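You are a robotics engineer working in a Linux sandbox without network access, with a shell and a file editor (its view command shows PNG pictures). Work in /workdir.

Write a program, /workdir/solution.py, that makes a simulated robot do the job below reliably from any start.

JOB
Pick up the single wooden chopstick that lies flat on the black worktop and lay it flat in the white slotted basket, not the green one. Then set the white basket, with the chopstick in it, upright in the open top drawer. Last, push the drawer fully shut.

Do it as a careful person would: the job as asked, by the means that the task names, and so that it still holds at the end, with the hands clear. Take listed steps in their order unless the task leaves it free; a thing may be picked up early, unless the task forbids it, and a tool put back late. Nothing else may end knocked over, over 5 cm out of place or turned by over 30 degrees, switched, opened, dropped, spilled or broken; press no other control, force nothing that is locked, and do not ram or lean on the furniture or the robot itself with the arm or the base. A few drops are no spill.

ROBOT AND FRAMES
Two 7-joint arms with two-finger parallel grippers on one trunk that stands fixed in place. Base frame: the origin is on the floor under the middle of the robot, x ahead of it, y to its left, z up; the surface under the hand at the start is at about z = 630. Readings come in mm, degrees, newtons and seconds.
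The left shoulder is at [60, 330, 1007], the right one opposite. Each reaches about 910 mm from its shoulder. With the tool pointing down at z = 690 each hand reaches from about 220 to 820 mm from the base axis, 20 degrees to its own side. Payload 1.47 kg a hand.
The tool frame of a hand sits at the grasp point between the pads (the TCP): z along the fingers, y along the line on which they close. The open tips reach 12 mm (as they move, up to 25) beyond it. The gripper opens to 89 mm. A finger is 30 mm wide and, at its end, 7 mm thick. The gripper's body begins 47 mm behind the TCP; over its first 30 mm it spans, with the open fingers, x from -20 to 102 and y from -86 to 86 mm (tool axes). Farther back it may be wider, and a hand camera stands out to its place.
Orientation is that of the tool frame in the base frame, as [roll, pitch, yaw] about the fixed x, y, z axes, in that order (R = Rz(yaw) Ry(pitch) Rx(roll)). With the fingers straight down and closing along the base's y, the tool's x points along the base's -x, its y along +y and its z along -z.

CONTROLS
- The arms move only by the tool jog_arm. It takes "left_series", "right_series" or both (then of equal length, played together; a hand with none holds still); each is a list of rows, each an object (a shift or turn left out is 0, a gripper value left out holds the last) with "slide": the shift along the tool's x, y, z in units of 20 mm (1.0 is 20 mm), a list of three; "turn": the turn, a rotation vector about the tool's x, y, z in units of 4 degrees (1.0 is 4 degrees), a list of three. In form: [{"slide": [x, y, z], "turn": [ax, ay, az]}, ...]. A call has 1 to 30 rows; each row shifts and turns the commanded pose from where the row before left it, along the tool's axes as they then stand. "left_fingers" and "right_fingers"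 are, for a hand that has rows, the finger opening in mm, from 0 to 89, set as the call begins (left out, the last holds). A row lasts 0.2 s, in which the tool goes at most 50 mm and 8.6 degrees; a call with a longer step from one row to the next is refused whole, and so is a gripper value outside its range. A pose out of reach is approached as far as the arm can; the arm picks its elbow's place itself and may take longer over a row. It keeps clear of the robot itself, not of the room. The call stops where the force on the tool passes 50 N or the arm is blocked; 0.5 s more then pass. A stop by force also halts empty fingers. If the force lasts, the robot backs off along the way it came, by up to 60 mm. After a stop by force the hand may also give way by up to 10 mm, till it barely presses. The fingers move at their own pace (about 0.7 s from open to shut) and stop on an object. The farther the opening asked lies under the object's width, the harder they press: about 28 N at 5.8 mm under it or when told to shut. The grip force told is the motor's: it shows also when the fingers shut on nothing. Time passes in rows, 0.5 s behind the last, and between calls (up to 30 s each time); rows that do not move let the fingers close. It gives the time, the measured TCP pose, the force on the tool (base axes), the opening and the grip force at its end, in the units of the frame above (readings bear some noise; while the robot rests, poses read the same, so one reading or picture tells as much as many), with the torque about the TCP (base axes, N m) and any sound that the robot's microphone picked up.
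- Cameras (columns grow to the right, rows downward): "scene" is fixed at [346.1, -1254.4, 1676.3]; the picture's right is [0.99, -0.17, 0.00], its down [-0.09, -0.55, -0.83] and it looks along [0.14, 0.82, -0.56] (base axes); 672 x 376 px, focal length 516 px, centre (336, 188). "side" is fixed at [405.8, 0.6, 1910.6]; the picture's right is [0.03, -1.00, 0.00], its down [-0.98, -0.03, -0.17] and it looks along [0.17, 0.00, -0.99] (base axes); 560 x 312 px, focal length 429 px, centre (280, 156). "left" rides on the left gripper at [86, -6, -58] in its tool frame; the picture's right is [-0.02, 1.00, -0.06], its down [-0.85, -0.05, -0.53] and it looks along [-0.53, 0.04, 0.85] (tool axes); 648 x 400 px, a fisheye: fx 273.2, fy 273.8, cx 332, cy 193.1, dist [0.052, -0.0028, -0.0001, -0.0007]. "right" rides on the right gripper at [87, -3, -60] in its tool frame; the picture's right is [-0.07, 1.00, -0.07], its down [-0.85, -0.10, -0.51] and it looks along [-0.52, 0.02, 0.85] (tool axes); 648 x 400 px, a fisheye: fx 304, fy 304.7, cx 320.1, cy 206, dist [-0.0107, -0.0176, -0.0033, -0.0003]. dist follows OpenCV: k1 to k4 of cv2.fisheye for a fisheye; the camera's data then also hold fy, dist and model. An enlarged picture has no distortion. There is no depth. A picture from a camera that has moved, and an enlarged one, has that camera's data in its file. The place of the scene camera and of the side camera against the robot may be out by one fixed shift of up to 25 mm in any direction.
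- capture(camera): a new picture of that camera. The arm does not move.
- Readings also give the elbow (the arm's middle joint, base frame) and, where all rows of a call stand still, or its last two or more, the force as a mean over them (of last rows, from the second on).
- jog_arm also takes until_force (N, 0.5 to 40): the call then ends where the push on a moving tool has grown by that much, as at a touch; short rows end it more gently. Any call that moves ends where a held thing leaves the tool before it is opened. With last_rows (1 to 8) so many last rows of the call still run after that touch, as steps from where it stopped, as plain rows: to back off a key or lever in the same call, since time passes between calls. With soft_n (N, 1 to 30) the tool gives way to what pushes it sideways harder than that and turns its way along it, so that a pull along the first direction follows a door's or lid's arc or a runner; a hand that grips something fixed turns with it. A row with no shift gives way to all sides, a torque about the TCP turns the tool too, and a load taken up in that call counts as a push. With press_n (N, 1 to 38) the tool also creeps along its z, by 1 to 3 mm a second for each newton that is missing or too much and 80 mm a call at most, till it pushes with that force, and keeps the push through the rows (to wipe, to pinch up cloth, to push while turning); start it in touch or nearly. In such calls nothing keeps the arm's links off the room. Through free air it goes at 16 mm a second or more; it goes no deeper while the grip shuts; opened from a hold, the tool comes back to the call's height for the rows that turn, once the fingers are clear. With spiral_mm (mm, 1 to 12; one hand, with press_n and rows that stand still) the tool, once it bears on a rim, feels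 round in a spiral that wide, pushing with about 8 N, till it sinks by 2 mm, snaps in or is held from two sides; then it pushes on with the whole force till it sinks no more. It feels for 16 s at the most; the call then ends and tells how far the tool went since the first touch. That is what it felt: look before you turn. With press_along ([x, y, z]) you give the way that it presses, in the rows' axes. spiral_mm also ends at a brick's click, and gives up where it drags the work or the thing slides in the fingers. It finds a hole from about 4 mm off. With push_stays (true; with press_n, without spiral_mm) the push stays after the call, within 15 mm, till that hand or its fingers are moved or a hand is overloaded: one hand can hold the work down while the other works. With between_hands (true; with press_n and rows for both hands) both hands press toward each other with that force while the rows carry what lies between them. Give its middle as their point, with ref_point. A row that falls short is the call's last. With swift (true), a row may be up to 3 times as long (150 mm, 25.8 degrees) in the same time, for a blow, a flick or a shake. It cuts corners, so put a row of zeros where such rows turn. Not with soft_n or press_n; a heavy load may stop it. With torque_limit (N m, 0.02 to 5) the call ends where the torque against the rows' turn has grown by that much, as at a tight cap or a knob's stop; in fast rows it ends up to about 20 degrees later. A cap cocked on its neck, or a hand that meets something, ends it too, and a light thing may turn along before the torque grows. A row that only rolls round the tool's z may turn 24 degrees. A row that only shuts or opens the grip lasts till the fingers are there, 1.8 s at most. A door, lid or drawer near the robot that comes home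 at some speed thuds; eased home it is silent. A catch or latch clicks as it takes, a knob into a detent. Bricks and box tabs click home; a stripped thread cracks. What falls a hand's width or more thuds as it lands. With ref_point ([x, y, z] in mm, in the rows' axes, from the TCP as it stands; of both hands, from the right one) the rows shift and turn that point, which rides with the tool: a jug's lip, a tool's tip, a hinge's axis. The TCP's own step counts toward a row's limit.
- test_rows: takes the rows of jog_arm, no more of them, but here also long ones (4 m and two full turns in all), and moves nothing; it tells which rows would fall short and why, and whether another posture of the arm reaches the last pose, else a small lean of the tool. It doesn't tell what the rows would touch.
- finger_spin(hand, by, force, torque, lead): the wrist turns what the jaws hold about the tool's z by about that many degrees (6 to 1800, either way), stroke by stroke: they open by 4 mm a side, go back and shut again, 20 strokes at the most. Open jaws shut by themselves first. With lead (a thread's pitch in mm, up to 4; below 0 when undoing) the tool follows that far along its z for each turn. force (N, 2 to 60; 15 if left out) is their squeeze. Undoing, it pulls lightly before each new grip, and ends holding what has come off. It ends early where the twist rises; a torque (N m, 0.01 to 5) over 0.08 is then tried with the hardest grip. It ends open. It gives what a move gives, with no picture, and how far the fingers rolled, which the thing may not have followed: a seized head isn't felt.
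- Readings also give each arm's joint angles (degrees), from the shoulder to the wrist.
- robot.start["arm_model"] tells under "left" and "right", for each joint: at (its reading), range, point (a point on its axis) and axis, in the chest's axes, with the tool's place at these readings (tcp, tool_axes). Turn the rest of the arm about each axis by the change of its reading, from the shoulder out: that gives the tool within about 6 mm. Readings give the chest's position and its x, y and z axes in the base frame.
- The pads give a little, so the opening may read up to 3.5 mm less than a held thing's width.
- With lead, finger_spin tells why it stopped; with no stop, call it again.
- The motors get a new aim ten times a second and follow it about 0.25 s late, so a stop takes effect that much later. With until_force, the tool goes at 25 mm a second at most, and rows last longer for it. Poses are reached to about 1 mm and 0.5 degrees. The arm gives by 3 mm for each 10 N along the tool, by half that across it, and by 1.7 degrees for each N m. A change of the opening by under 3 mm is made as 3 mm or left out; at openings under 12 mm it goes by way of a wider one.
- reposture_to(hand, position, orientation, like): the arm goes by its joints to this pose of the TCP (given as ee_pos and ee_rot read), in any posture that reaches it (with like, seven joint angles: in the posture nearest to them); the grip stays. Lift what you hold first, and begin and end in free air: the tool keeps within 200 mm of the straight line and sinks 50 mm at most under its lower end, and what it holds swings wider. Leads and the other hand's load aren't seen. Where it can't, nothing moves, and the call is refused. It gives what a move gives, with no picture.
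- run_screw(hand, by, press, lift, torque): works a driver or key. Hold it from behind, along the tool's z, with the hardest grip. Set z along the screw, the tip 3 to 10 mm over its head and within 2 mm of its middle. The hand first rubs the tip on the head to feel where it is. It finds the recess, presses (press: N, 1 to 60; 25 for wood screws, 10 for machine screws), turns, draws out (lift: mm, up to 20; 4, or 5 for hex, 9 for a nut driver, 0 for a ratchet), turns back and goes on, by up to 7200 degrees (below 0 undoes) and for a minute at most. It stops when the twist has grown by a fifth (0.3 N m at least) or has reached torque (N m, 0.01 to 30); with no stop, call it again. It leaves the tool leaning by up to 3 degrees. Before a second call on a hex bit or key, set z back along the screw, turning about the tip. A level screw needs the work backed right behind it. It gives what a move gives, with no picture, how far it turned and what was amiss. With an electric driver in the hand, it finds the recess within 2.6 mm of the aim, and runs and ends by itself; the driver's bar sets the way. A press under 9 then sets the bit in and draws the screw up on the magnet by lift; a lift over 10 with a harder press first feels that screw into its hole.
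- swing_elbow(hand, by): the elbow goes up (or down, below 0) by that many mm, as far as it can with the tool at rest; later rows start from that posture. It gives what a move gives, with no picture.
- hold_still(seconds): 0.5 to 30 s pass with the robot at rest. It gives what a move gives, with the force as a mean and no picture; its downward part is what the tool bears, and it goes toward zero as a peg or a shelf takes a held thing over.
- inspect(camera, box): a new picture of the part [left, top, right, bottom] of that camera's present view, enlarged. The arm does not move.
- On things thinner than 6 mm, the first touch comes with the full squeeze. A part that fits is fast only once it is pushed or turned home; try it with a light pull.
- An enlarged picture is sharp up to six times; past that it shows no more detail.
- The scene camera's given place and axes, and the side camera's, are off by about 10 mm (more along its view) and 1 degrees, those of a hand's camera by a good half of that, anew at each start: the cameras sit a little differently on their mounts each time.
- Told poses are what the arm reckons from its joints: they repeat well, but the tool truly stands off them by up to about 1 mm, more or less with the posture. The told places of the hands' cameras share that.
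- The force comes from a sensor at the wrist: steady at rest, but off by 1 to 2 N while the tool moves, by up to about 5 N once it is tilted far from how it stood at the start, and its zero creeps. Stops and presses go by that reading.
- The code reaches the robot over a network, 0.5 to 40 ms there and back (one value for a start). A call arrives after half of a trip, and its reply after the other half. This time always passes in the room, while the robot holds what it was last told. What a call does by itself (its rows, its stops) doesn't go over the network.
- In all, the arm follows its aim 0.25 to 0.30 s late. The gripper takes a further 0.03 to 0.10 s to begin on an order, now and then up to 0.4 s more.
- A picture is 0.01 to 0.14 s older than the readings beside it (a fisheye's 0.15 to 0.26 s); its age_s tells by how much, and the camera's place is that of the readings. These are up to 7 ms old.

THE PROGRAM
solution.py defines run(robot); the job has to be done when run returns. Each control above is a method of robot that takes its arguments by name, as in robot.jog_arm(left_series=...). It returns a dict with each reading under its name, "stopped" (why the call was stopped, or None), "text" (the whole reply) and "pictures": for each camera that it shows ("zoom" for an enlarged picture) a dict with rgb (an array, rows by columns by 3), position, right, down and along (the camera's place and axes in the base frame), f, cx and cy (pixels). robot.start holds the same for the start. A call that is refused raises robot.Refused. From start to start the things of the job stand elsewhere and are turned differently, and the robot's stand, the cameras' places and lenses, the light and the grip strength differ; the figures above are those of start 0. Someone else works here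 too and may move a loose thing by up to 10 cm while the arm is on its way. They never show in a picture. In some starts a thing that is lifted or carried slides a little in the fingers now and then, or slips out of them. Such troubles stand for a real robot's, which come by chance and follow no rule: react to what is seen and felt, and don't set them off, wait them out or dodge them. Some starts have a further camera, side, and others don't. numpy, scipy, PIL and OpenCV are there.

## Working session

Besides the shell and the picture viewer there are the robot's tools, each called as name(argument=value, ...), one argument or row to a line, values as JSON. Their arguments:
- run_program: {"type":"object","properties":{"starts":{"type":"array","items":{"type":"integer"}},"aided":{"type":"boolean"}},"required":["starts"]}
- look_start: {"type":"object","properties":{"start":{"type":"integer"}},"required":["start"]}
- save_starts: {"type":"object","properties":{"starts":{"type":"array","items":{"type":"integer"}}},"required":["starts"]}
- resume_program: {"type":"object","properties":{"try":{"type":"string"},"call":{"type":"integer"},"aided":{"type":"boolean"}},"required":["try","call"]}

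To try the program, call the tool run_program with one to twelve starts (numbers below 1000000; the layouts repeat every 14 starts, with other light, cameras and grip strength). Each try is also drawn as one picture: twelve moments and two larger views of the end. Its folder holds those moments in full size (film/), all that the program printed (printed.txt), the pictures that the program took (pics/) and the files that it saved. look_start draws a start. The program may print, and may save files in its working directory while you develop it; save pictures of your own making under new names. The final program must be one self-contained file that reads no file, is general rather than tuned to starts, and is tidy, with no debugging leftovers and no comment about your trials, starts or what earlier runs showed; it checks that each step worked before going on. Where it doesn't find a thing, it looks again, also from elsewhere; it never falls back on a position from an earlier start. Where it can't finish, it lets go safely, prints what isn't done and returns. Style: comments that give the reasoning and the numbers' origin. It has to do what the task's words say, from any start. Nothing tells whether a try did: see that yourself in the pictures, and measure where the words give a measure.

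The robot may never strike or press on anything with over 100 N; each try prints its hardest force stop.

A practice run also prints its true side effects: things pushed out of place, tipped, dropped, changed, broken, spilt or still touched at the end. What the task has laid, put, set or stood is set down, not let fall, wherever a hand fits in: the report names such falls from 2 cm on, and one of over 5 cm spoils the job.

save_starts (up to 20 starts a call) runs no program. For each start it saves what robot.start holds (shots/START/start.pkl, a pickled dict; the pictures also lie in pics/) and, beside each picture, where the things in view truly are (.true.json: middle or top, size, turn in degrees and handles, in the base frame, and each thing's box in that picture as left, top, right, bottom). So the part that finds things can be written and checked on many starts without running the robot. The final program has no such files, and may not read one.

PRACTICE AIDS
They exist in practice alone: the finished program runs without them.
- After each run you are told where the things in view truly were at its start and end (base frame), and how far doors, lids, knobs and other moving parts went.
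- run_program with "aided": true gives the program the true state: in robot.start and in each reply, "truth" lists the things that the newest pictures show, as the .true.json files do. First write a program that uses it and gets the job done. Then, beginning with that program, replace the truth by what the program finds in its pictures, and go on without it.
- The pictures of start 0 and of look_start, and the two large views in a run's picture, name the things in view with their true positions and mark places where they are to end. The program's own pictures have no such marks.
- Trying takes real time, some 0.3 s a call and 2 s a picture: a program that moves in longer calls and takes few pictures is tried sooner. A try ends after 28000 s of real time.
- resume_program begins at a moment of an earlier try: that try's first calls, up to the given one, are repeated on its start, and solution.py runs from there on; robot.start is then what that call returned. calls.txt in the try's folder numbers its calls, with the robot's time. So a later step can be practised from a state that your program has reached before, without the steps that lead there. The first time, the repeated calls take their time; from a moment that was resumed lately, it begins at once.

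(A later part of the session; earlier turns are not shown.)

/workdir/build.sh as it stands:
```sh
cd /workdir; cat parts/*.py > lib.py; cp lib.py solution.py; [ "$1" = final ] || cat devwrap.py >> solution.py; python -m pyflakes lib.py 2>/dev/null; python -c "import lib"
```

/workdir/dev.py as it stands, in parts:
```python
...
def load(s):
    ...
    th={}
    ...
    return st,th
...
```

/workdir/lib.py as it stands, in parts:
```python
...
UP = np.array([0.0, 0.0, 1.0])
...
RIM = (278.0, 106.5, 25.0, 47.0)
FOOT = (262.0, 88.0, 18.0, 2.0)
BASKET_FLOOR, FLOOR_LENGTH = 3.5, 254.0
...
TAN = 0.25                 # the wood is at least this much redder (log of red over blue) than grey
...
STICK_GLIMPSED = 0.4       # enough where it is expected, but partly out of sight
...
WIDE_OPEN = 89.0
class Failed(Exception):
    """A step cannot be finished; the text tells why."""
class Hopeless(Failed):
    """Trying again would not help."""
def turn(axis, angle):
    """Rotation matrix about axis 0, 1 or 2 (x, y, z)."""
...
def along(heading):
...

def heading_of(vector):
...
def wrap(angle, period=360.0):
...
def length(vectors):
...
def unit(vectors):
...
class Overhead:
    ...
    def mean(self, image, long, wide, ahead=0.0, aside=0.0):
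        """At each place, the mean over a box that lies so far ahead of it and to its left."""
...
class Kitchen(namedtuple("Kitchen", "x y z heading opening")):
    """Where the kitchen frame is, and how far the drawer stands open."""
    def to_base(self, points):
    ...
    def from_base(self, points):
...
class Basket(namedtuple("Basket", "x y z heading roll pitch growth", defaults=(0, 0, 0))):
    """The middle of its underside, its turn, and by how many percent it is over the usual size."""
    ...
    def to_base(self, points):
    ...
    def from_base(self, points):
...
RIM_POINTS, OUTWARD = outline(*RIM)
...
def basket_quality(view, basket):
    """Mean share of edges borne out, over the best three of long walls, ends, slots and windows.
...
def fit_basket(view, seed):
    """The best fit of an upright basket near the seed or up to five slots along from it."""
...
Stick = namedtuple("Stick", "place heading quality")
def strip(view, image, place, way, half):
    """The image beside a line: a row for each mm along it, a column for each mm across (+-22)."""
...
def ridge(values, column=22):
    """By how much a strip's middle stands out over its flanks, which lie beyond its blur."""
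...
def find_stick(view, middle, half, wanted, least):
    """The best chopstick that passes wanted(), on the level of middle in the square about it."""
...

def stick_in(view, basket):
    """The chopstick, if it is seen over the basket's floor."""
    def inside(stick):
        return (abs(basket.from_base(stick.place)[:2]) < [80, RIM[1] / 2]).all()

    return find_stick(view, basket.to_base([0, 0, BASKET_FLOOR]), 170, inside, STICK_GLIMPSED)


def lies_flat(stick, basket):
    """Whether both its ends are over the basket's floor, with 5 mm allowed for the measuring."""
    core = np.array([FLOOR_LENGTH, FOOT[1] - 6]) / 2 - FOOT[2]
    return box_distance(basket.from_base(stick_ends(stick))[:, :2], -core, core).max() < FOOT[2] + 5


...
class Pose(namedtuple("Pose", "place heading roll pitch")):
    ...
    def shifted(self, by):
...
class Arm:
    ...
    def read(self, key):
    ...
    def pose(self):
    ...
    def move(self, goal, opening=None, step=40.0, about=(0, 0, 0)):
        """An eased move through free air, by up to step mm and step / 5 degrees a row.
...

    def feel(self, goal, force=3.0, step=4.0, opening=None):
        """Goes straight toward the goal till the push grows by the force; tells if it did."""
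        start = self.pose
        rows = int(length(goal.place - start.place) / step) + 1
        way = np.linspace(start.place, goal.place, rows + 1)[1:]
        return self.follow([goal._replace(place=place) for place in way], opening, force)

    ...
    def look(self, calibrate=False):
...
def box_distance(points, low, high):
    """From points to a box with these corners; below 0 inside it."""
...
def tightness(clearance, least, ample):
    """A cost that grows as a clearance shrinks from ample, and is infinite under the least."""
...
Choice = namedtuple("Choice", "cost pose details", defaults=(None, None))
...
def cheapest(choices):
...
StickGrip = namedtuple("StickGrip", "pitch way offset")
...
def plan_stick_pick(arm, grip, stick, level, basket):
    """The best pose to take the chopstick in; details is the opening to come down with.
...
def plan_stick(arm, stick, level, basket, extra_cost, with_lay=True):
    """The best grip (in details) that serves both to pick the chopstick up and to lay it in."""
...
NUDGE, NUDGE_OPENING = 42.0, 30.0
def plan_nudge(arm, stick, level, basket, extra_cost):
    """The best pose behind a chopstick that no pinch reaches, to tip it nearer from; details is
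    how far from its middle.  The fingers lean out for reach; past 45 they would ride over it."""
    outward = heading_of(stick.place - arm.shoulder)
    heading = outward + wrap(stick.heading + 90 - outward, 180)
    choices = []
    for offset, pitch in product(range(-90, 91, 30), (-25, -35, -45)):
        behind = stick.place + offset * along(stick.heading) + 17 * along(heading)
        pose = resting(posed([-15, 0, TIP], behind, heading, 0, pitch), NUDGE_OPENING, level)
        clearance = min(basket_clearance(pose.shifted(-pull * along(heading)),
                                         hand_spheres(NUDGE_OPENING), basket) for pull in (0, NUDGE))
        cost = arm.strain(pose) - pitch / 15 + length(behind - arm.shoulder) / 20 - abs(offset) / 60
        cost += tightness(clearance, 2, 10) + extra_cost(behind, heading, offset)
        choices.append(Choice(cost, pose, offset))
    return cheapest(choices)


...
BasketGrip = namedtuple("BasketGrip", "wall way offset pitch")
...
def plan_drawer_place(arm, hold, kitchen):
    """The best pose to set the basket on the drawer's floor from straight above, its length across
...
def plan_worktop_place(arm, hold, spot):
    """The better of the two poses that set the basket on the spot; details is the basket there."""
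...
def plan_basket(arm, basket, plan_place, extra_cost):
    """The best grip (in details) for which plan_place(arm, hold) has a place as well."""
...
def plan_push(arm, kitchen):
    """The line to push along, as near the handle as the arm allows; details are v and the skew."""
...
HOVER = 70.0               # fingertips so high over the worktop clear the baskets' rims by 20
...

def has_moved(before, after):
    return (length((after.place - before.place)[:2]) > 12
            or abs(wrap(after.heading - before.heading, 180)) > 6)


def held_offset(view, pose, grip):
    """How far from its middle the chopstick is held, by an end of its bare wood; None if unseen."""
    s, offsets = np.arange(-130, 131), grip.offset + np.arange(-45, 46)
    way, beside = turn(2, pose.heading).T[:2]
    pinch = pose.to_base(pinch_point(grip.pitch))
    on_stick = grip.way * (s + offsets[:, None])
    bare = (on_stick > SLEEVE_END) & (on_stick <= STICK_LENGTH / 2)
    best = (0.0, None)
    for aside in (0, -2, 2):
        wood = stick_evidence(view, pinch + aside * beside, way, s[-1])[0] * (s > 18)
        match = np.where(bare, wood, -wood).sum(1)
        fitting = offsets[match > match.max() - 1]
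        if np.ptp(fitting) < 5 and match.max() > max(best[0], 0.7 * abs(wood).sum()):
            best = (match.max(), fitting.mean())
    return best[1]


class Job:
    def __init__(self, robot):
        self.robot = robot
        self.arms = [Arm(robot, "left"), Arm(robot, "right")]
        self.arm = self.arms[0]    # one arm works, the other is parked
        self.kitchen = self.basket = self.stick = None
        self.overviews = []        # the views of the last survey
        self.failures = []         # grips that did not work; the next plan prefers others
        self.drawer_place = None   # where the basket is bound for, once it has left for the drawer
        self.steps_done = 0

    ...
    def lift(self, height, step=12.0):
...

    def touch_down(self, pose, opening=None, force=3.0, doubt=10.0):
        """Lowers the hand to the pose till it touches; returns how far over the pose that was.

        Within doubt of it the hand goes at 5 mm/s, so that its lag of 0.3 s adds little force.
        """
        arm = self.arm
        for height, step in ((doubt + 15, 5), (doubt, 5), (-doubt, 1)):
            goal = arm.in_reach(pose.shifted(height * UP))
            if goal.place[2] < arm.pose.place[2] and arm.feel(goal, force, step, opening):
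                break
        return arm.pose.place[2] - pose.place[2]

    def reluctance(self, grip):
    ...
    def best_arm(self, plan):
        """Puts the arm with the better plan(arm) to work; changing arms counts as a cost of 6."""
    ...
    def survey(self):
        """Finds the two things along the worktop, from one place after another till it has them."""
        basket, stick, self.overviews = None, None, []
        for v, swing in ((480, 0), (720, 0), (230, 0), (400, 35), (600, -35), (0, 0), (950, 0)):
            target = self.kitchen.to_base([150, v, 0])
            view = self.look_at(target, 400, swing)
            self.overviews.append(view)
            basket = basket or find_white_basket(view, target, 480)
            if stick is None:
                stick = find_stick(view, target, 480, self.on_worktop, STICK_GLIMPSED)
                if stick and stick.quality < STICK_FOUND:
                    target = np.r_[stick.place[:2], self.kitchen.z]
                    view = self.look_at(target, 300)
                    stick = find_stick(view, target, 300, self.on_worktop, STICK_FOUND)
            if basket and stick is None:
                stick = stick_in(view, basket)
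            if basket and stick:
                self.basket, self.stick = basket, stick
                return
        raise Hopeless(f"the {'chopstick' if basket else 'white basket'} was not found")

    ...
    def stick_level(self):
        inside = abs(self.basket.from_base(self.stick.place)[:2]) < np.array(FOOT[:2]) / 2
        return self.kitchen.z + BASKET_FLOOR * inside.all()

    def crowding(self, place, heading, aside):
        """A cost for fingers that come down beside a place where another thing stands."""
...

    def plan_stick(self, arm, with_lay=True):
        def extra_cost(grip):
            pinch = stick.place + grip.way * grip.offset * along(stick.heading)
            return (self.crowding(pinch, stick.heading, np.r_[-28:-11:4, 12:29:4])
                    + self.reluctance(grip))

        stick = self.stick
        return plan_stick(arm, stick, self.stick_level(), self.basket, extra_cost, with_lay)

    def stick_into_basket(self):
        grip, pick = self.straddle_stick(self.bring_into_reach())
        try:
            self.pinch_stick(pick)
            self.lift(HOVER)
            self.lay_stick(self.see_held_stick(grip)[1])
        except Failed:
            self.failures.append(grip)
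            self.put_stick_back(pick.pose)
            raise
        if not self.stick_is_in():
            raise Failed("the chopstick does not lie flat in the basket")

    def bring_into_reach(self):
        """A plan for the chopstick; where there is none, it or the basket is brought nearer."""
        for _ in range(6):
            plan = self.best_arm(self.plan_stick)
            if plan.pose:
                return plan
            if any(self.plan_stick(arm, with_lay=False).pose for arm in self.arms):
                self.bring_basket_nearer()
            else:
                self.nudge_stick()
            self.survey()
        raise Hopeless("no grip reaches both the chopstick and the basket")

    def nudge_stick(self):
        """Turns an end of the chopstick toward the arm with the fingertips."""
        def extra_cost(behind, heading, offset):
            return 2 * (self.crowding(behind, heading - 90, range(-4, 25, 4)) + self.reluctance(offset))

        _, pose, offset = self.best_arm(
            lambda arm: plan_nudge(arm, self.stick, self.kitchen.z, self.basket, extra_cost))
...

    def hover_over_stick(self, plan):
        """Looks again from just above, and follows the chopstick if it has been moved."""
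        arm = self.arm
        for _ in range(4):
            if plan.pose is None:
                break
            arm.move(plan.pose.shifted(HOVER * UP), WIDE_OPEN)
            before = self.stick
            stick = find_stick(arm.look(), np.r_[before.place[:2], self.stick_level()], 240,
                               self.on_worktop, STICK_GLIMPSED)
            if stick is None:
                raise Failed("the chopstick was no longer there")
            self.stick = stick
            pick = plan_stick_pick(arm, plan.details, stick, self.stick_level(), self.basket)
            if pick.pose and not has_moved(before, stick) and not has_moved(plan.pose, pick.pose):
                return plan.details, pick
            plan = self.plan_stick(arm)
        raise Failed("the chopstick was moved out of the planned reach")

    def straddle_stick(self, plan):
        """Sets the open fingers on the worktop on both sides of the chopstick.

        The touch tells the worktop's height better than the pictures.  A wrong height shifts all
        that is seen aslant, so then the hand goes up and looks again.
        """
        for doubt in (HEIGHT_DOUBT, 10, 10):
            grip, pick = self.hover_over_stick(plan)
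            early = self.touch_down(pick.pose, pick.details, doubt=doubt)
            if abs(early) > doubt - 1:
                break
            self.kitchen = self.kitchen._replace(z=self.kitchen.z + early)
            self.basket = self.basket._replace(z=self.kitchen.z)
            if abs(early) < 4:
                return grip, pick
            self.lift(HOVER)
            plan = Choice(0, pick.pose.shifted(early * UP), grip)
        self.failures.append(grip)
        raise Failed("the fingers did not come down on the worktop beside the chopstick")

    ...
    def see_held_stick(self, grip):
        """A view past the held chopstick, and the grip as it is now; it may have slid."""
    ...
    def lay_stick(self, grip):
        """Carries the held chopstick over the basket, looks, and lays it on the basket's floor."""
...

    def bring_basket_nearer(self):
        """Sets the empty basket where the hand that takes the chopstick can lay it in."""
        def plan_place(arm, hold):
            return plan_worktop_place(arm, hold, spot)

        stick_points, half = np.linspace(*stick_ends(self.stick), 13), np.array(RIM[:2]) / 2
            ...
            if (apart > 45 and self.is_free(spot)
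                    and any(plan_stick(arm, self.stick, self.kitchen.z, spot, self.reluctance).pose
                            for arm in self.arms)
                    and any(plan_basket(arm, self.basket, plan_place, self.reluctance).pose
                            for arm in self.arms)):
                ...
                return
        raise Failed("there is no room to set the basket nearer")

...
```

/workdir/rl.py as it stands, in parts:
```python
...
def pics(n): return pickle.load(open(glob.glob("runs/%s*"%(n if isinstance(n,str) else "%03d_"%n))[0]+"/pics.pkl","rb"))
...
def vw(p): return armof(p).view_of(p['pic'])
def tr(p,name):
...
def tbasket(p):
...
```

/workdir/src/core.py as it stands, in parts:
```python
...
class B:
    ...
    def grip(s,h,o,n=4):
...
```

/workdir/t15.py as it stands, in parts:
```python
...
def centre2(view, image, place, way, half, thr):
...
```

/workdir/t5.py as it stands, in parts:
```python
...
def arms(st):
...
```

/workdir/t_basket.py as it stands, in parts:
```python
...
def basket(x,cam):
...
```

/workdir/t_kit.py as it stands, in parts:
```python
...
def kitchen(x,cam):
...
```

```bash
cd /workdir && cat > ev.py <<'E'
# one line per run: notable events
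import sys,glob,re,numpy as np
for run in sorted(sum((glob.glob('runs/%s*'%a) for a in sys.argv[1:]),[])):
    try: L=open(run+'/log.txt').read().split('\n')
    except Exception: continue
    o=[]; wb=None; st=None
    for l in L:
        if l.startswith('held_offset'): o.append(l.split()[-1].replace('.00','').replace('.0',''))
        if l.startswith('hover_over_stick ->'):
            m=re.search(r'StickGrip(\(.*?\)).*\],([-\d.]+),([-\d.]+),',l); o.append('H%sr%s'%(m[1],m[3]))
        if l.startswith('hover_over_basket ->'): o.append('B'+re.search(r'BasketGrip(\(.*?\))',l)[1])
        if l.startswith('touch_down ->'): o.append('t%.0f'%float(l.split()[-1]))
        if l.startswith('see_held_basket ->'):
            e,g=[np.array(eval(x)) for x in re.findall(r'Basket(\(.*?\))',l)]; o.append('d%.0f/%.0f'%(np.linalg.norm((e-g)[:3]),abs(e-g)[3:6].max())+('' if float(l.split()[-1])>0.6 else '(q%s)'%l.split()[-1]))
        if l.startswith('go_on FAILED'): o.append('[%s]'%l[13:].replace('the left arm was stopped: stopped in','')[:50])
        if l.startswith(('nudge','bring')): o.append(l.split()[0])
        if 'heard' in l: o.append(re.search(r"'heard': '(.*?)'",l)[1])
    print(run[5:],' '.join(o))
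E
python ev.py 012 014 022
```

```text
012_start1 H(-10,-1,0)r8 t2 t0
012_start5 
012_start6 H(-28,-1,0)r0 t3 H(-28,-1,0)r0 t0 t0 -1.50 -1 t0 B(0,-1,0,0) t30
012_start7 
012_start8 
012_start9 H(0,-1,0)r0 t4 H(0,-1,0)r0 t-0 1 0.50 t0 B(270,-1,0,0) d5/1 d1/0 d1/0 t4 click
014_start1 H(-10,-1,0)r8 t2 t0 [the fingers shut on nothing] [ row 4 (left hand): the held thing left the tool; ] H(-20,-1,0)r8 t-0 t0 -1 -0.50 t3 -0.50 B(270,1,0,-20) d1/0 d0/0 d1/0 t1 click
014_start10 H(-28,-1,-40)r0 t3 -40 -40.5 t-0 -40 B(0,-1,0,0) [ row 7 (left hand): the held thing left the tool; ] B(0,-1,0,-10) d2/0 d7/1(q0.55) d1/0 t-4 click
014_start11 H(-20,1,-80)r0 t3 -81 -80.5 t0 -81.5 B(90,1,-20,-20) d2/0 d1/0 d0/0 t-1 click
014_start12 B(90,-1,-20,-10) d3/1 d2/2 d0/0 t3 bring_basket_nearer H(-28,1,20)r-8 t5 H(-28,1,20)r-8 t-0 t0 [the fingers shut on nothing] [ row 4 (left hand): the held thing left the tool; ] H(-28,1,-80)r-8 t-0 t0 None None None None t3 -80.5 B(180,-1,0,0) d2/1 d0/0(q0.43) d1/0 t-1 click
014_start13 H(0,-1,0)r0 t3 0 1 t0 0 B(90,1,0,0) d1/0 d1/0 d1/0 t0 click
014_start5 H(0,-1,-20)r0 t-0 -20 -20 t0 -19 B(270,-1,0,0) d2/0 d1/0 d1/1 t1 click
014_start6 H(-28,-1,0)r0 t3 t-0 -0.50 0 t0 -0.50 B(270,-1,-20,-20) d1/1 d0/0(q0.51) d1/0 t-0 click
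014_start7 H(-20,-1,0)r0 t3 0 -1 t-0 -1 B(180,-1,0,0) d1/2 d0/0(q0.34) d6/2 t4 click
014_start8 H(-20,-1,0)r0 t5 H(-20,-1,0)r0 t0 0 0 t1 0 B(90,1,0,0) d1/1 d1/0 d1/0 t1 click
022_start12 t5 nudge_stick H(0,1,-80)r-12 t5 H(0,1,-80)r-12 t-0 t0 [ row 11 (left hand): the held thing left the tool;] H(0,1,-80)r-12 t0 t-0 [ row 11 (left hand): the held thing left the tool;] H(-10,1,-80)r-12 t-0 t0 [ row 7 (left hand): the held thing left the tool; ] H(-10,1,-80)r-12 t0 t0 -85 -130 None thud [ row 10 (left hand): the held thing left the tool;] H(-20,1,-80)r0 t1 -80 -80 t-1 -80 B(90,1,-20,0) d2/1 d1/0 d2/0 t0 click
022_start14 H(0,1,-80)r0 t1 -79 -79 t-0 -79.5 B(90,1,0,-20) d2/0 d1/0(q0.60) d0/0 t-0 click
022_start15 H(-10,-1,0)r12 t-3 t0 -1.50 -1.50 t2 -1 B(270,1,0,-20) d1/0 d0/0 d1/0 t1 click
022_start16 H(0,-1,0)r0 t-14 H(0,-1,0)r0 t-0 2 2 t0 2 B(270,1,0,0) d1/0 d1/0 d1/0 t1 click
022_start17 H(0,1,-80)r0 t2 -80 -79.5 t-0 -81.5 B(90,1,0,0) d3/0 d0/0 d1/0 t-0 click
022_start18 H(0,-1,0)r0 t5 H(0,-1,0)r0 t0 1 0 t-0 0 B(90,1,0,0) d3/1 d0/0 d3/1 t-0 click
022_start19 H(0,-1,-20)r0 t0 -20.5 -19.5 t0 -19.5 B(270,-1,0,0) d3/0 d0/0(q0.58) d1/0 t0 click
022_start26 t0 nudge_stick H(0,1,-80)r-12 t0 t-0 -81 -81.5 t-0 -81.5 B(90,1,-20,0) d1/0 d1/0 d1/0 t1 click
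```

```bash
cd /workdir && cat > ed.py <<'E'
class Ed:
    def __init__(s,n):
        import glob; s.f=glob.glob('parts/%s*'%n)[0]; s.t=open(s.f).read()
    def rep(s,a,b):
        assert s.t.count(a)==1,(s.t.count(a),a); s.t=s.t.replace(a,b); return s
    def between(s,a,b,new):
        i=s.t.index(a); j=s.t.index(b,i); s.t=s.t[:i]+new+s.t[j:]; return s
    def save(s): open(s.f,'w').write(s.t)
E
python - <<'E'
from ed import Ed
e=Ed('30')
e.between('def ridge(values','def stick_evidence','''def ridge(values):
    """By how much a strip's middle stands out over its flanks, which lie beyond its blur."""
    left, middle, right = (values[:, column - 1:column + 2].mean(1) for column in (10, 22, 34))
    return middle - (left + right) / 2


def centre_line(view, image, place, way, half):
    """Moves a line onto the streak that stands out in the image within 9 mm of it."""
    for _ in range(3):
        values, seen = strip(view, image, place, way, half)
        values = cv2.blur(values, (3, 9))
        ridges = values[:, 13:32] - np.maximum(values[:, 1:20], values[:, 25:44])
        peak = ridges.max(1)
        weights = np.maximum(ridges - 0.5 * peak[:, None], 0)
        offsets = weights @ np.arange(-9, 10) / (weights.sum(1) + 1e-9)
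        s, fit = np.arange(-half, half + 1), np.zeros(2)
        good = seen & (peak > TAN / 2)
        if good.sum() < 20:
            break
        for tolerance in (6, 3, 1.5, 1):
            misses = (offsets - np.polyval(fit, s))[good] / tolerance
            fit = np.polyfit(s[good], offsets[good], 1, w=1 / (1 + misses ** 2))
        beside = unit(np.cross(UP, way))
        place, way = place + fit[1] * beside, unit(way + fit[0] * beside)
    return place, way


''')
e.rep('''    place, way = centre_line(view, place, along(heading), 70)''','''    place, way = centre_line(view, view.redness, place, along(heading), 70)''')
e.rep('''def stick_ends(stick):''','''def sharpened(view, stick):
    """Against the black worktop, brightness shows all its length, and more sharply than colour."""
    place, way = centre_line(view, view.log, stick.place, along(stick.heading), 115)
    return stick._replace(place=place, heading=heading_of(way))


def stick_ends(stick):''')
e.save()
e=Ed('50')
e.between('''    For more reach the hand may roll''','''        opening = 22 +''','''    For more reach the hand may roll a little, the less the nearer the thin tip, or else stand
    askew, as shutting turns the chopstick.  With more, or both at once, a finger rides over it.
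    """
    heading = stick.heading + 90 - 90 * grip.way
    target = stick.place + grip.offset * along(heading)
    most_roll = 9 - grip.way * grip.offset / 40
    most_skew = min(-grip.pitch / 2, 15) if grip.pitch else 36
    parts, choices = np.array([0.5, -0.5, 1, -1]), []
    for roll, skew in ((0, 0), *product(most_roll * parts, [0]), *product([0], most_skew * parts)):
''')
e.rep("(roll / 8) ** 2 + 2 * (skew / most_skew) ** 2","2 * (roll / most_roll) ** 2 + 2 * (skew / most_skew) ** 2")
e.save()
e=Ed('60')
e.rep('''            before = self.stick
            stick = find_stick(arm.look(), np.r_[before.place[:2], self.stick_level()], 240,
                               self.on_worktop, STICK_GLIMPSED)
            if stick is None:
                raise Failed("the chopstick was no longer there")
            self.stick = stick
''','''            before, view = self.stick, arm.look()
            stick = find_stick(view, np.r_[before.place[:2], self.stick_level()], 240,
                               self.on_worktop, STICK_GLIMPSED)
            if stick is None:
                raise Failed("the chopstick was no longer there")
            self.stick = stick
            if self.stick_level() == self.kitchen.z:
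                self.stick = stick = sharpened(view, stick)
''')
e.rep('''            self.lift(HOVER)
            self.lay_stick(self.see_held_stick(grip)[1])
''','''            self.lift(HOVER)
            # Held level, it is seen within 2 of the plan.  A hold that lets it droop will not
            # last, but when other grips have failed as well, it is the best there is.
            offset = held_offset(self.arm.look(), self.arm.pose, grip)
            if (offset is None or abs(offset - grip.offset) > 4) and len(self.failures) < 3:
                raise Failed("the chopstick hung askew in the fingers")
            self.lay_stick(grip)
''')
e.save()
E
sh build.sh; python t5.py; cat t11.py; python t15.py 020 022 014 | awk '{print $1,$2,$3,$4,$(NF-3),$(NF-1),$NF}' | column -c 160
```

```text
0 S [143. 719.] -23 B [ 88. 430.] 86  2.9 ((0, 1, -80), 0, 0, 589) moved unreachable 0/12
1 S [180. 645.] 91 B [117. 386.] 11  4.6 ((-10, -1, 0), np.float64(9.0), 0, 637) moved unreachable 5/12
2 S [195. 816.] -117 B [132. 489.] 58  0.0 ((0, -1, 0), 0, 0, 558) moved unreachable 0/12
3 S [186. 576.] 30 B [139. 254.] 68  4.4 ((0, 1, -80), 0, 0, 579) moved unreachable 0/12
4 S [164. 674.] -121 B [111. 198.] 67  0.0 ((0, -1, 0), 0, 0, 516) moved unreachable 0/12
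5 S [254. 404.] -72 B [114. 305.] 71  0.6 ((0, -1, -20), 0, 0, 563) moved unreachable 0/12
6 S [118. 671.] -84 B [140. 265.] -6  3.9 ((-10, 1, -80), np.float64(5.5), 0, 619) moved unreachable 4/9
7 S [ 89. 802.] 158 B [135. 499.] 24  1.3 ((-20, -1, 0), 0, 0, 588) moved unreachable 0/7
8 S [120. 484.] 169 B [ 86. 206.] -80  1.3 ((-20, -1, 0), 0, 0, 512) moved unreachable 0/9
9 S [130. 693.] -159 B [125. 409.] -63  0.0 ((0, -1, 0), 0, 0, 491) moved unreachable 0/10
10 S [250. 613.] 177 B [144. 194.] -33  2.7 ((-28, -1, -40), 0, 0, 573) moved unreachable 0/12
11 S [138. 830.] -15 B [136. 231.] -51  2.9 ((-20, 1, -80), 0, 0, 520) moved unreachable 0/11
12 S [245. 615.] 81 B [165. 335.] 66 NOLAY inf None moved unreachable 7/12
13 S [170. 690.] -59 B [124. 506.] -11  0.3 ((0, -1, 0), 0, 0, 608) moved unreachable 0/12
from rl import *
import tv
def items(pat):
    if pat=='004':
        for d in sorted(glob.glob('runs/004_*')):
            s=int(d.split('start')[1]); st,th=tv.load(s); T=tv.ktrue(th); S=pickle.load(open(d+'/probe.pkl','rb'))
            for k in ('survey','chop0'): yield d[5:]+k,tv.mk(S[k]['pic'],S[k]['r'],'left',tv.CAL[s,'left']),th['chopstick'],T
        return
    for d in sorted(glob.glob('runs/%s*/pics.pkl'%pat)):
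        for i,p in enumerate(pickle.load(open(d,'rb'))):
            c=tr(p,'chopstick')
            if p['r'][p['cam']+'_opening']<80: break
            if c: yield d[5:-9]+':%d'%i,vw(p),c,Kitchen(*p['kitchen'])._replace(z=c['centre'][2]-3.3)
for pat in sys.argv[1:]:
  for n,v,c,K in items(pat):
    f=find_stick(v,K.to_base([150,480,0]),480,lambda s:31<K.from_base(s.place)[0]<600,0.2)
    vis=v.sees(np.array(c['centre'])+np.arange(-120,121,10)[:,None]*along(c['yaw'])).mean()
    if f: e=(f.place-c['centre'])@turn(2,c['yaw']); e[2]=wrap(f.heading-c['yaw'])
    if not f or f.quality<0.8 or abs(e).max()>3.5: print(n,'vis%.1f'%vis,f and ('q%.2f'%f.quality,e))bash: column: command not found
Traceback (most recent call last):
  File "/workdir/t15.py", line 27, in <module>
    pl,w=centre2(v,v.log,s.place,along(s.heading),115,0.3)
         ~~~~~~~^^^^^^^^^^^^^^^^^^^^^^^^^^^^^^^^^^^^^^^^^^
  File "/workdir/t15.py", line 7, in centre2
    ridges = np.array([ridge(values, column) for column in columns]).T
                       ~~~~~^^^^^^^^^^^^^^^^
TypeError: ridge() takes 1 positional argument but 2 were given
```

```bash
cd /workdir && python - <<'E'
from ed import Ed
e=Ed('60')
e.between('def has_moved','def held_offset','''def has_moved(before, after):
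    """Whether two sightings or poses differ by more than the cameras' errors explain."""
    period = 180 if isinstance(after, Basket) else 360
    return (length((after.place - before.place)[:2]) > 12
            or abs(wrap(after.heading - before.heading, period)) > 6)


''')
e.rep('''                self.basket, self.stick = basket, stick
''','''                self.stick = stick
                if self.basket is None or has_moved(self.basket, basket):
                    self.basket = basket    # else an earlier look, from closer by, knows better
''')
e.between('    def hover_over_stick','    def straddle_stick','''    def hover_over_stick(self, plan):
        """Looks again from just above, and follows the chopstick if it has been moved."""
        for _ in range(5):
            self.arm.move(plan.pose.shifted(HOVER * UP), WIDE_OPEN)
            before, view = self.stick, self.arm.look()
            stick = find_stick(view, np.r_[before.place[:2], self.stick_level()], 240,
                               self.on_worktop, STICK_GLIMPSED)
            if stick is None:
                raise Failed("the chopstick was no longer there")
            self.stick = stick if is_over(stick, self.basket) else sharpened(view, stick)
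            pick = plan_stick_pick(self.arm, plan.details, self.stick, self.stick_level(), self.basket)
            if pick.pose and not has_moved(before, stick) and not has_moved(plan.pose, pick.pose):
                return plan.details, pick
            plan = self.bring_into_reach()
        raise Failed("the chopstick did not stay in its place")

''')
e.rep('''        inside = abs(self.basket.from_base(self.stick.place)[:2]) < np.array(FOOT[:2]) / 2
        return self.kitchen.z + BASKET_FLOOR * inside.all()
''','''        return self.kitchen.z + BASKET_FLOOR * is_over(self.stick, self.basket)
''')
e.rep('''            early = self.touch_down(pick.pose, pick.details, doubt=doubt)
''','''            self.arm.move(pick.pose.shifted((HOVER - 10) * UP), pick.details, step=20)
            early = self.touch_down(pick.pose, doubt=doubt)
''')
e.rep("def touch_down(self, pose, opening=None, force=3.0, doubt=10.0):","def touch_down(self, pose, force=3.0, doubt=10.0):")
e.rep("arm.feel(goal, force, step, opening):","arm.feel(goal, force, step):")
e.save()
e=Ed('40')
e.rep("def feel(self, goal, force=3.0, step=4.0, opening=None):","def feel(self, goal, force=3.0, step=4.0):")
e.rep("for place in way], opening, force)","for place in way], until_force=force)")
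e.save()
e=Ed('30')
e.between('def stick_in','def lies_flat','''def is_over(stick, basket):
    return (abs(basket.from_base(stick.place)[:2]) < [100, RIM[1] / 2]).all()


def stick_in(view, basket):
    """The chopstick, if it is seen over the basket's floor."""
    return find_stick(view, basket.to_base([0, 0, BASKET_FLOOR]), 170,
                      lambda stick: is_over(stick, basket), STICK_GLIMPSED)


''')
e.save()
s=open('t15.py').read()
s=s.replace("pl,w=centre2(v,v.log,s.place,along(s.heading),115,0.3)","s2=sharpened(v,s); pl,w=s2.place,along(s2.heading)")
open('t15.py','w').write(s)
E
sh build.sh; python t15.py 020 022 014 | awk '{printf "%s/%s %s %s %s %s; ", $1,$2,$4,$(NF-3),$(NF-1),$NF}' | sed 's/_start/s/g'; echo; python t11.py 004 014 022
cat > t16.py <<'E'
# stick in basket on logged pics
from rl import *
for run in sorted(sum((glob.glob('runs/%s*'%a) for a in sys.argv[1:]),[])):
    P=pickle.load(open(run+'/pics.pkl','rb')); o=[]
    for i,p in enumerate(P):
        t=tr(p,'chopstick'); b=tbasket(p)
        if not t or not b or p['r'][p['cam']+'_opening']<80: continue
        v=vw(p); f=fit_basket(v,b)
        if basket_quality(v,f)<0.52 or length(v.place-f.place)<230: continue
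        s=stick_in(v,f); inside=length(np.array(t['centre'])-b.place)<60
        if not inside:
            if s: o.append('FALSE%d q%.2f'%(i,s.quality))
        else: o.append('%d:'%i+('MISS(%d)'%length(v.place-f.place) if not s else 'q%.2f e%.0f %s'%(s.quality,length((s.place-f.place-t['centre']+b.place)[:2]),'' if lies_flat(s,f) else 'NOTFLAT(%d)'%length(v.place-f.place))))
    print(run[5:],*o)
E
python t16.py 014 022
```

```text
014s1/0 q0.99 -0.4 -1.9 -0.4; 014s1/1 q0.98 -0.9 -0.1 -0.6; 014s10/0 q1.02 0.2 -1.6 0.2; 014s10/1 q1.04 0.6 -0.8 -0.0; 014s11/0 q1.03 -0.9 -5.6 -1.5; 014s11/1 q0.82 -0.1 -0.8 -0.6; 014s12/0 q1.02 1.1 2.7 0.3; runs/014s12/1  runs/014s12 1 None 1 None; runs/014s12/2  runs/014s12 2 None 2 None; 014s12/6 q1.03 1.1 2.4 0.2; 014s12/7 q0.99 -0.1 1.3 0.2; 014s12/8 q1.02 0.3 1.4 0.2; 014s13/0 q1.04 -1.1 -0.9 0.4; 014s13/1 q0.87 -0.2 -0.6 0.5; 014s5/0 q1.01 0.9 2.6 0.6; 014s5/1 q0.88 1.2 -0.2 0.7; 014s6/0 q1.02 0.5 1.0 0.2; 014s6/1 q0.89 0.0 -2.2 0.1; 014s7/0 q0.77 0.4 1.2 0.1; 014s7/1 q0.82 0.5 -0.2 0.1; 014s8/0 q0.96 -0.4 -1.2 -0.7; 014s8/1 q0.89 0.4 -0.3 -0.6; 014s8/2 q0.90 -0.6 -0.3 -0.6; 020s12/0 q1.03 1.0 2.6 0.2; 022s12/0 q1.03 -0.2 2.6 0.2; 022s14/0 q0.73 179.1 -1.0 178.8; 022s14/1 q0.78 0.5 1.0 -0.8; 022s14/2 q0.66 1.0 0.2 -0.7; 022s15/0 q1.02 0.6 -0.9 -0.5; 022s15/1 q1.03 0.2 -0.5 -0.5; 022s16/0 q0.99 -0.6 4.8 -0.6; 022s16/1 q0.94 -1.4 0.3 -0.6; 022s16/2 q0.98 -1.5 0.3 -0.7; 022s16/3 q0.98 -0.6 0.0 -0.7; 022s17/0 q1.03 0.8 -0.3 0.2; 022s17/1 q0.62 1.6 1.0 0.6; 022s18/0 q1.03 0.8 -1.7 0.4; 022s18/1 q0.98 0.4 -0.8 0.4; 022s18/2 q0.95 0.2 -0.8 0.3; 022s19/0 q1.03 1.1 1.8 0.7; 022s19/1 q0.86 1.1 -0.6 0.9; 022s26/0 q1.03 0.4 3.2 0.8; 022s26/1 q1.02 1.6 2.5 0.6; 022s26/2 q0.75 0.4 1.9 0.6; 
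004_start0survey vis1.0 ('q0.23', array([  28.5,  -11.5, -177. ]))
004_start1survey vis0.5 ('q0.55', array([-2.5,  6.2,  0.7]))
004_start10survey vis0.9 ('q0.89', array([ 5.6,  0. , -0.1]))
004_start11survey vis1.0 ('q0.29', array([ 7.2, 13.2,  1.7]))
004_start12chop0 vis1.0 ('q1.02', array([-1.3, -5.4,  0.7]))
004_start2survey vis0.0 None
004_start3survey vis1.0 ('q1.02', array([-4.4,  3.6, -0.9]))
004_start5survey vis1.0 ('q1.02', array([ 0.6, -4.8, -0.9]))
004_start6survey vis1.0 ('q0.72', array([  0. , -10.3,   0.3]))
004_start7survey vis1.0 None
004_start7chop0 vis1.0 ('q0.98', array([-3.8, -2.1,  1.4]))
004_start9survey vis0.6 ('q0.56', array([  79.6,    0.2, -179.1]))
004_start9chop0 vis1.0 ('q1.03', array([-4.1,  0.7,  0.7]))
014_start1:0 vis1.0 ('q0.99', array([ 2.6, -3.9, -0.3]))
014_start11:0 vis1.0 ('q1.04', array([ 2.6, -6.8, -2.2]))
014_start12:1 vis0.0 None
014_start12:2 vis0.0 None
014_start7:0 vis1.0 ('q0.77', array([4.2, 1.9, 0.5]))
014_start8:0 vis1.0 ('q0.97', array([-4.7, -0.6, -0.4]))
022_start14:0 vis0.6 ('q0.73', array([ 85.4,  -1.8, 179.1]))
022_start14:1 vis0.8 ('q0.78', array([-1. ,  0.7,  0.5]))
022_start14:2 vis0.6 ('q0.66', array([-2.3,  0.1,  0.7]))
022_start16:0 vis1.0 ('q0.99', array([-13.9,   6.5,  -0.5]))
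022_start17:1 vis0.6 ('q0.62', array([-3.4, -0.4,  1.6]))
022_start26:0 vis1.0 ('q1.03', array([4.3, 3.1, 0.4]))
022_start26:2 vis0.7 ('q0.75', array([-2.3,  1.2,  0.1]))
014_start1
014_start10 5:q0.94 e1  6:q0.94 e1  7:q0.91 e2  8:q0.92 e2  9:q0.94 e1  10:q0.93 e1  11:q0.89 e3 
014_start11 5:q1.00 e1  6:q0.87 e1  11:q0.95 e0 
014_start12
014_start13 5:q0.91 e2  11:q0.88 e2 
014_start5 5:q0.96 e1  6:q0.80 e3  11:q0.89 e1 
014_start6 5:q0.97 e1  6:q0.94 e1  11:q0.91 e1 
014_start7 5:q0.92 e1  7:q0.87 e1  11:q0.90 e1 
014_start8 6:q0.94 e1  7:q0.93 e1  12:q0.94 e1 
022_start12
022_start14 6:q1.01 e1  7:q0.72 e2  12:q0.96 e2 
022_start15 5:q0.94 e2  6:q0.81 e6  11:q0.94 e1 
022_start16 7:q0.96 e1  8:MISS(585)
022_start17 5:q0.95 e1  6:q0.80 e2  11:q0.93 e2 
022_start18 6:q0.96 e1  7:q0.93 e2  12:q0.95 e1 
022_start19 5:q0.92 e1  6:q0.79 e4  11:q0.91 e1 
022_start26 6:q0.96 e1  7:q0.89 e1  12:q0.90 e1 
```

```bash
cd /workdir && cat > t17.py <<'E'
from t5 import *
from multiprocessing import Pool
from collections import Counter
st,th=load(0); A=arms(st)
def job(seed):
    rng=np.random.default_rng(seed); U=rng.uniform
    while 1:
        hd=U(-5,5) if rng.random()<0.65 else U(37,52); o=-turn(2,hd)@[U(-660,-570),U(230,350),0]
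        K=Kitchen(*o[:2],U(840,858),hd,U(250,310))
        S=Stick(K.to_base([U(80,260),U(380,850),3.5]),U(-180,180),1); B=Basket(*K.to_base([U(80,170),U(180,520),0]),U(-90,90))
        if length(S.place[:2])>960: continue
        m=seed%3
        if m==1: S=S._replace(place=S.place+U(40,100)*along(U(0,360)))
        if m==2: B=Basket(*B.place+U(40,100)*along(U(0,360)),B.heading)
        pts=np.linspace(*stick_ends(S),25); h=np.array(RIM[:2])/2
        if box_distance(B.from_base(pts)[:,:2],-h,h).min()>15 and K.from_base(pts)[:,0].min()>-25 and K.from_base(B.to_base(RIM_POINTS))[:,0].min()>-30: break
    z=lambda g:0; t=time.process_time(); tags=[]
    for it in range(6):
        p=[plan_stick(a,S,K.z,B,z) for a in A]
        if p[0].pose or p[1].pose: tags.append('L' if p[0].cost<p[1].cost+6 else 'R'); break
        if any(plan_stick(a,S,K.z,B,z,False).pose for a in A):
            pts=np.linspace(*stick_ends(S),13)
            spots=[Basket(*K.to_base([u,v,0]),K.heading+hh) for u,hh in((90,90),(170,0)) for v in range(100,901,30)]
            for spot in sorted(spots,key=lambda s:length(s.place-B.place)):
                if box_distance(spot.from_base(pts)[:,:2],-h,h).min()>45 and any(plan_stick(a,S,K.z,spot,z).pose for a in A) and any(plan_basket(a,B,lambda a,hh:plan_worktop_place(a,hh,spot),z).pose for a in A): B=spot; tags.append('move'); break
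            else: tags.append('NOSPOT'); break
        else:
            n=cheapest(plan_nudge(a,S,K.z,B,lambda *a:0) for a in A)
            if not n.pose: tags.append('NONUDGE'); break
            tags.append('nudge'); d=n.details; w=-along(n.pose.heading); k=28/(1+(d/69)**2)
            S=Stick(S.place+k*w,heading_of(along(S.heading)+w*k*d/69**2),1)
    t1=time.process_time()-t
    b=[plan_basket(a,B,lambda a,hh:plan_drawer_place(a,hh,K),z) for a in A]
    pu=[plan_push(a,K).cost for a in A]
    return seed,' '.join(tags),'bL' if b[0].pose else 'bR' if b[1].pose else 'NOBASKET',np.isfinite(pu).tolist(),t1,time.process_time()-t-t1,(round(hd),K.from_base(np.zeros(3))[:2].round(),round(K.opening),K.from_base(S.place)[:2].round(),round(S.heading-hd),K.from_base(B.place)[:2].round(),round(B.heading-hd))
if __name__=='__main__':
    R=Pool(2).map(job,range(int(sys.argv[1])))
    for m in range(3): print(m,Counter(r[1] for r in R if r[0]%3==m),Counter(r[2] for r in R if r[0]%3==m))
    print(Counter(str(r[3]) for r in R),max(r[4] for r in R),max(r[5] for r in R))
    for r in R:
        if 'NO' in r[1]+r[2] or not any(r[3]) or r[1][-1] not in 'LR': print(r[:3],r[6])
E
time python t17.py 450
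```

```text
0 Counter({'L': 138, 'move L': 5, 'nudge L': 2, 'NONUDGE': 2, 'nudge nudge L': 1, 'R': 1, 'nudge nudge nudge L': 1}) Counter({'bL': 150})
1 Counter({'L': 133, 'nudge L': 6, 'NONUDGE': 3, 'move L': 3, 'nudge nudge L': 2, 'nudge nudge move L': 1, 'nudge move L': 1, 'R': 1}) Counter({'bL': 148, 'bR': 2})
2 Counter({'L': 132, 'move L': 7, 'nudge nudge L': 4, 'R': 3, 'nudge L': 2, 'nudge nudge nudge L': 1, 'NONUDGE': 1}) Counter({'bL': 143, 'bR': 7})
Counter({'[True, True]': 337, '[True, False]': 113}) 1.6487498489999979 2.320807710000004
(31, 'NONUDGE', 'bL') (-4, array([-634.,  266.]), 301, array([284., 684.]), 53, array([134., 405.]), 93)
(175, 'NONUDGE', 'bL') (0, array([-653.,  235.]), 269, array([291., 417.]), -90, array([109., 423.]), 49)
(186, 'NONUDGE', 'bL') (-4, array([-639.,  349.]), 259, array([242., 476.]), 57, array([110., 450.]), 73)
(311, 'NONUDGE', 'bL') (1, array([-602.,  314.]), 298, array([258., 419.]), -114, array([132., 429.]), 83)
(372, 'NONUDGE', 'bL') (0, array([-659.,  296.]), 263, array([257., 525.]), 81, array([ 83., 425.]), -56)
(382, 'NONUDGE', 'bL') (1, array([-637.,  308.]), 301, array([318., 523.]), 107, array([129., 457.]), -13)
real	4m16.864s
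user	7m49.602s
sys	0m19.857s
```

```bash
cd /workdir && python - <<'E'
from ed import Ed
e=Ed('60')
e.between('    def plan_stick(self','    def stick_into_basket','''    def plan_stick(self, arm, basket=None, with_lay=True):
        def extra_cost(grip):
            pinch = stick.place + grip.way * grip.offset * along(stick.heading)
            return (self.crowding(pinch, stick.heading, np.r_[-28:-11:4, 12:29:4])
                    + self.reluctance(grip))

        stick = self.stick
        return plan_stick(arm, stick, self.stick_level(), basket or self.basket, extra_cost, with_lay)

    def plan_nudge(self, arm, basket=None):
        def extra_cost(behind, heading, offset):
            return self.crowding(behind, heading - 90, range(-4, 25, 4)) + self.reluctance(offset)

        return plan_nudge(arm, self.stick, self.stick_level(), basket or self.basket, extra_cost)

''')
e.between('    def bring_into_reach','        arm = self.arm\n        arm.move(pose.shifted(HOVER * UP), NUDGE','''    def bring_into_reach(self):
        """A plan for the chopstick; till there is one, it is nudged or the basket is shifted."""
        for _ in range(6):
            plan = self.best_arm(self.plan_stick)
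            if plan.pose:
                return plan
            if any(self.plan_stick(arm, with_lay=False).pose for arm in self.arms):
                self.shift_basket(self.plan_stick)
            elif any(self.plan_nudge(arm).pose for arm in self.arms):
                self.nudge_stick()
            else:
                self.shift_basket(self.plan_nudge)
            self.survey()
        raise Hopeless("no grip reaches both the chopstick and the basket")

    def nudge_stick(self):
        """Turns an end of the chopstick toward the arm with the fingertips."""
        _, pose, offset = self.best_arm(self.plan_nudge)
''')
e.rep('''    def bring_basket_nearer(self):
        """Sets the empty basket where the hand that takes the chopstick can lay it in."""
''','''    def shift_basket(self, next_plan):
        """Sets the empty basket on the nearest free spot for which next_plan(arm, spot) works."""
''')
e.rep('''                    and any(plan_stick(arm, self.stick, self.kitchen.z, spot, self.reluctance).pose
                            for arm in self.arms)
''','''                    and any(next_plan(arm, spot).pose for arm in self.arms)
''')
e.rep('raise Failed("there is no room to set the basket nearer")','raise Hopeless("the chopstick is out of reach, wherever the basket is set")')
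e.rep('''            target = self.kitchen.to_base([150, v, 0])
''','''            target = self.kitchen.to_base([150, v, 0])
            self.best_arm(lambda arm: Choice(length(target - arm.shoulder) / 20))
''')
e.save()
e=Ed('50')
e.rep("cost += tightness(clearance, 2, 10) + extra_cost(behind, heading, offset)","cost += tightness(clearance, 2, 10) + 2 * extra_cost(behind, heading, offset)")
e.save()
d=open('devwrap.py').read().replace('bring_basket_nearer','shift_basket'); open('devwrap.py','w').write(d)
d=open('ev.py').read().replace("'bring'","'shift_b'"); open('ev.py','w').write(d)
E
sh build.sh
```

```text
(no output)
```

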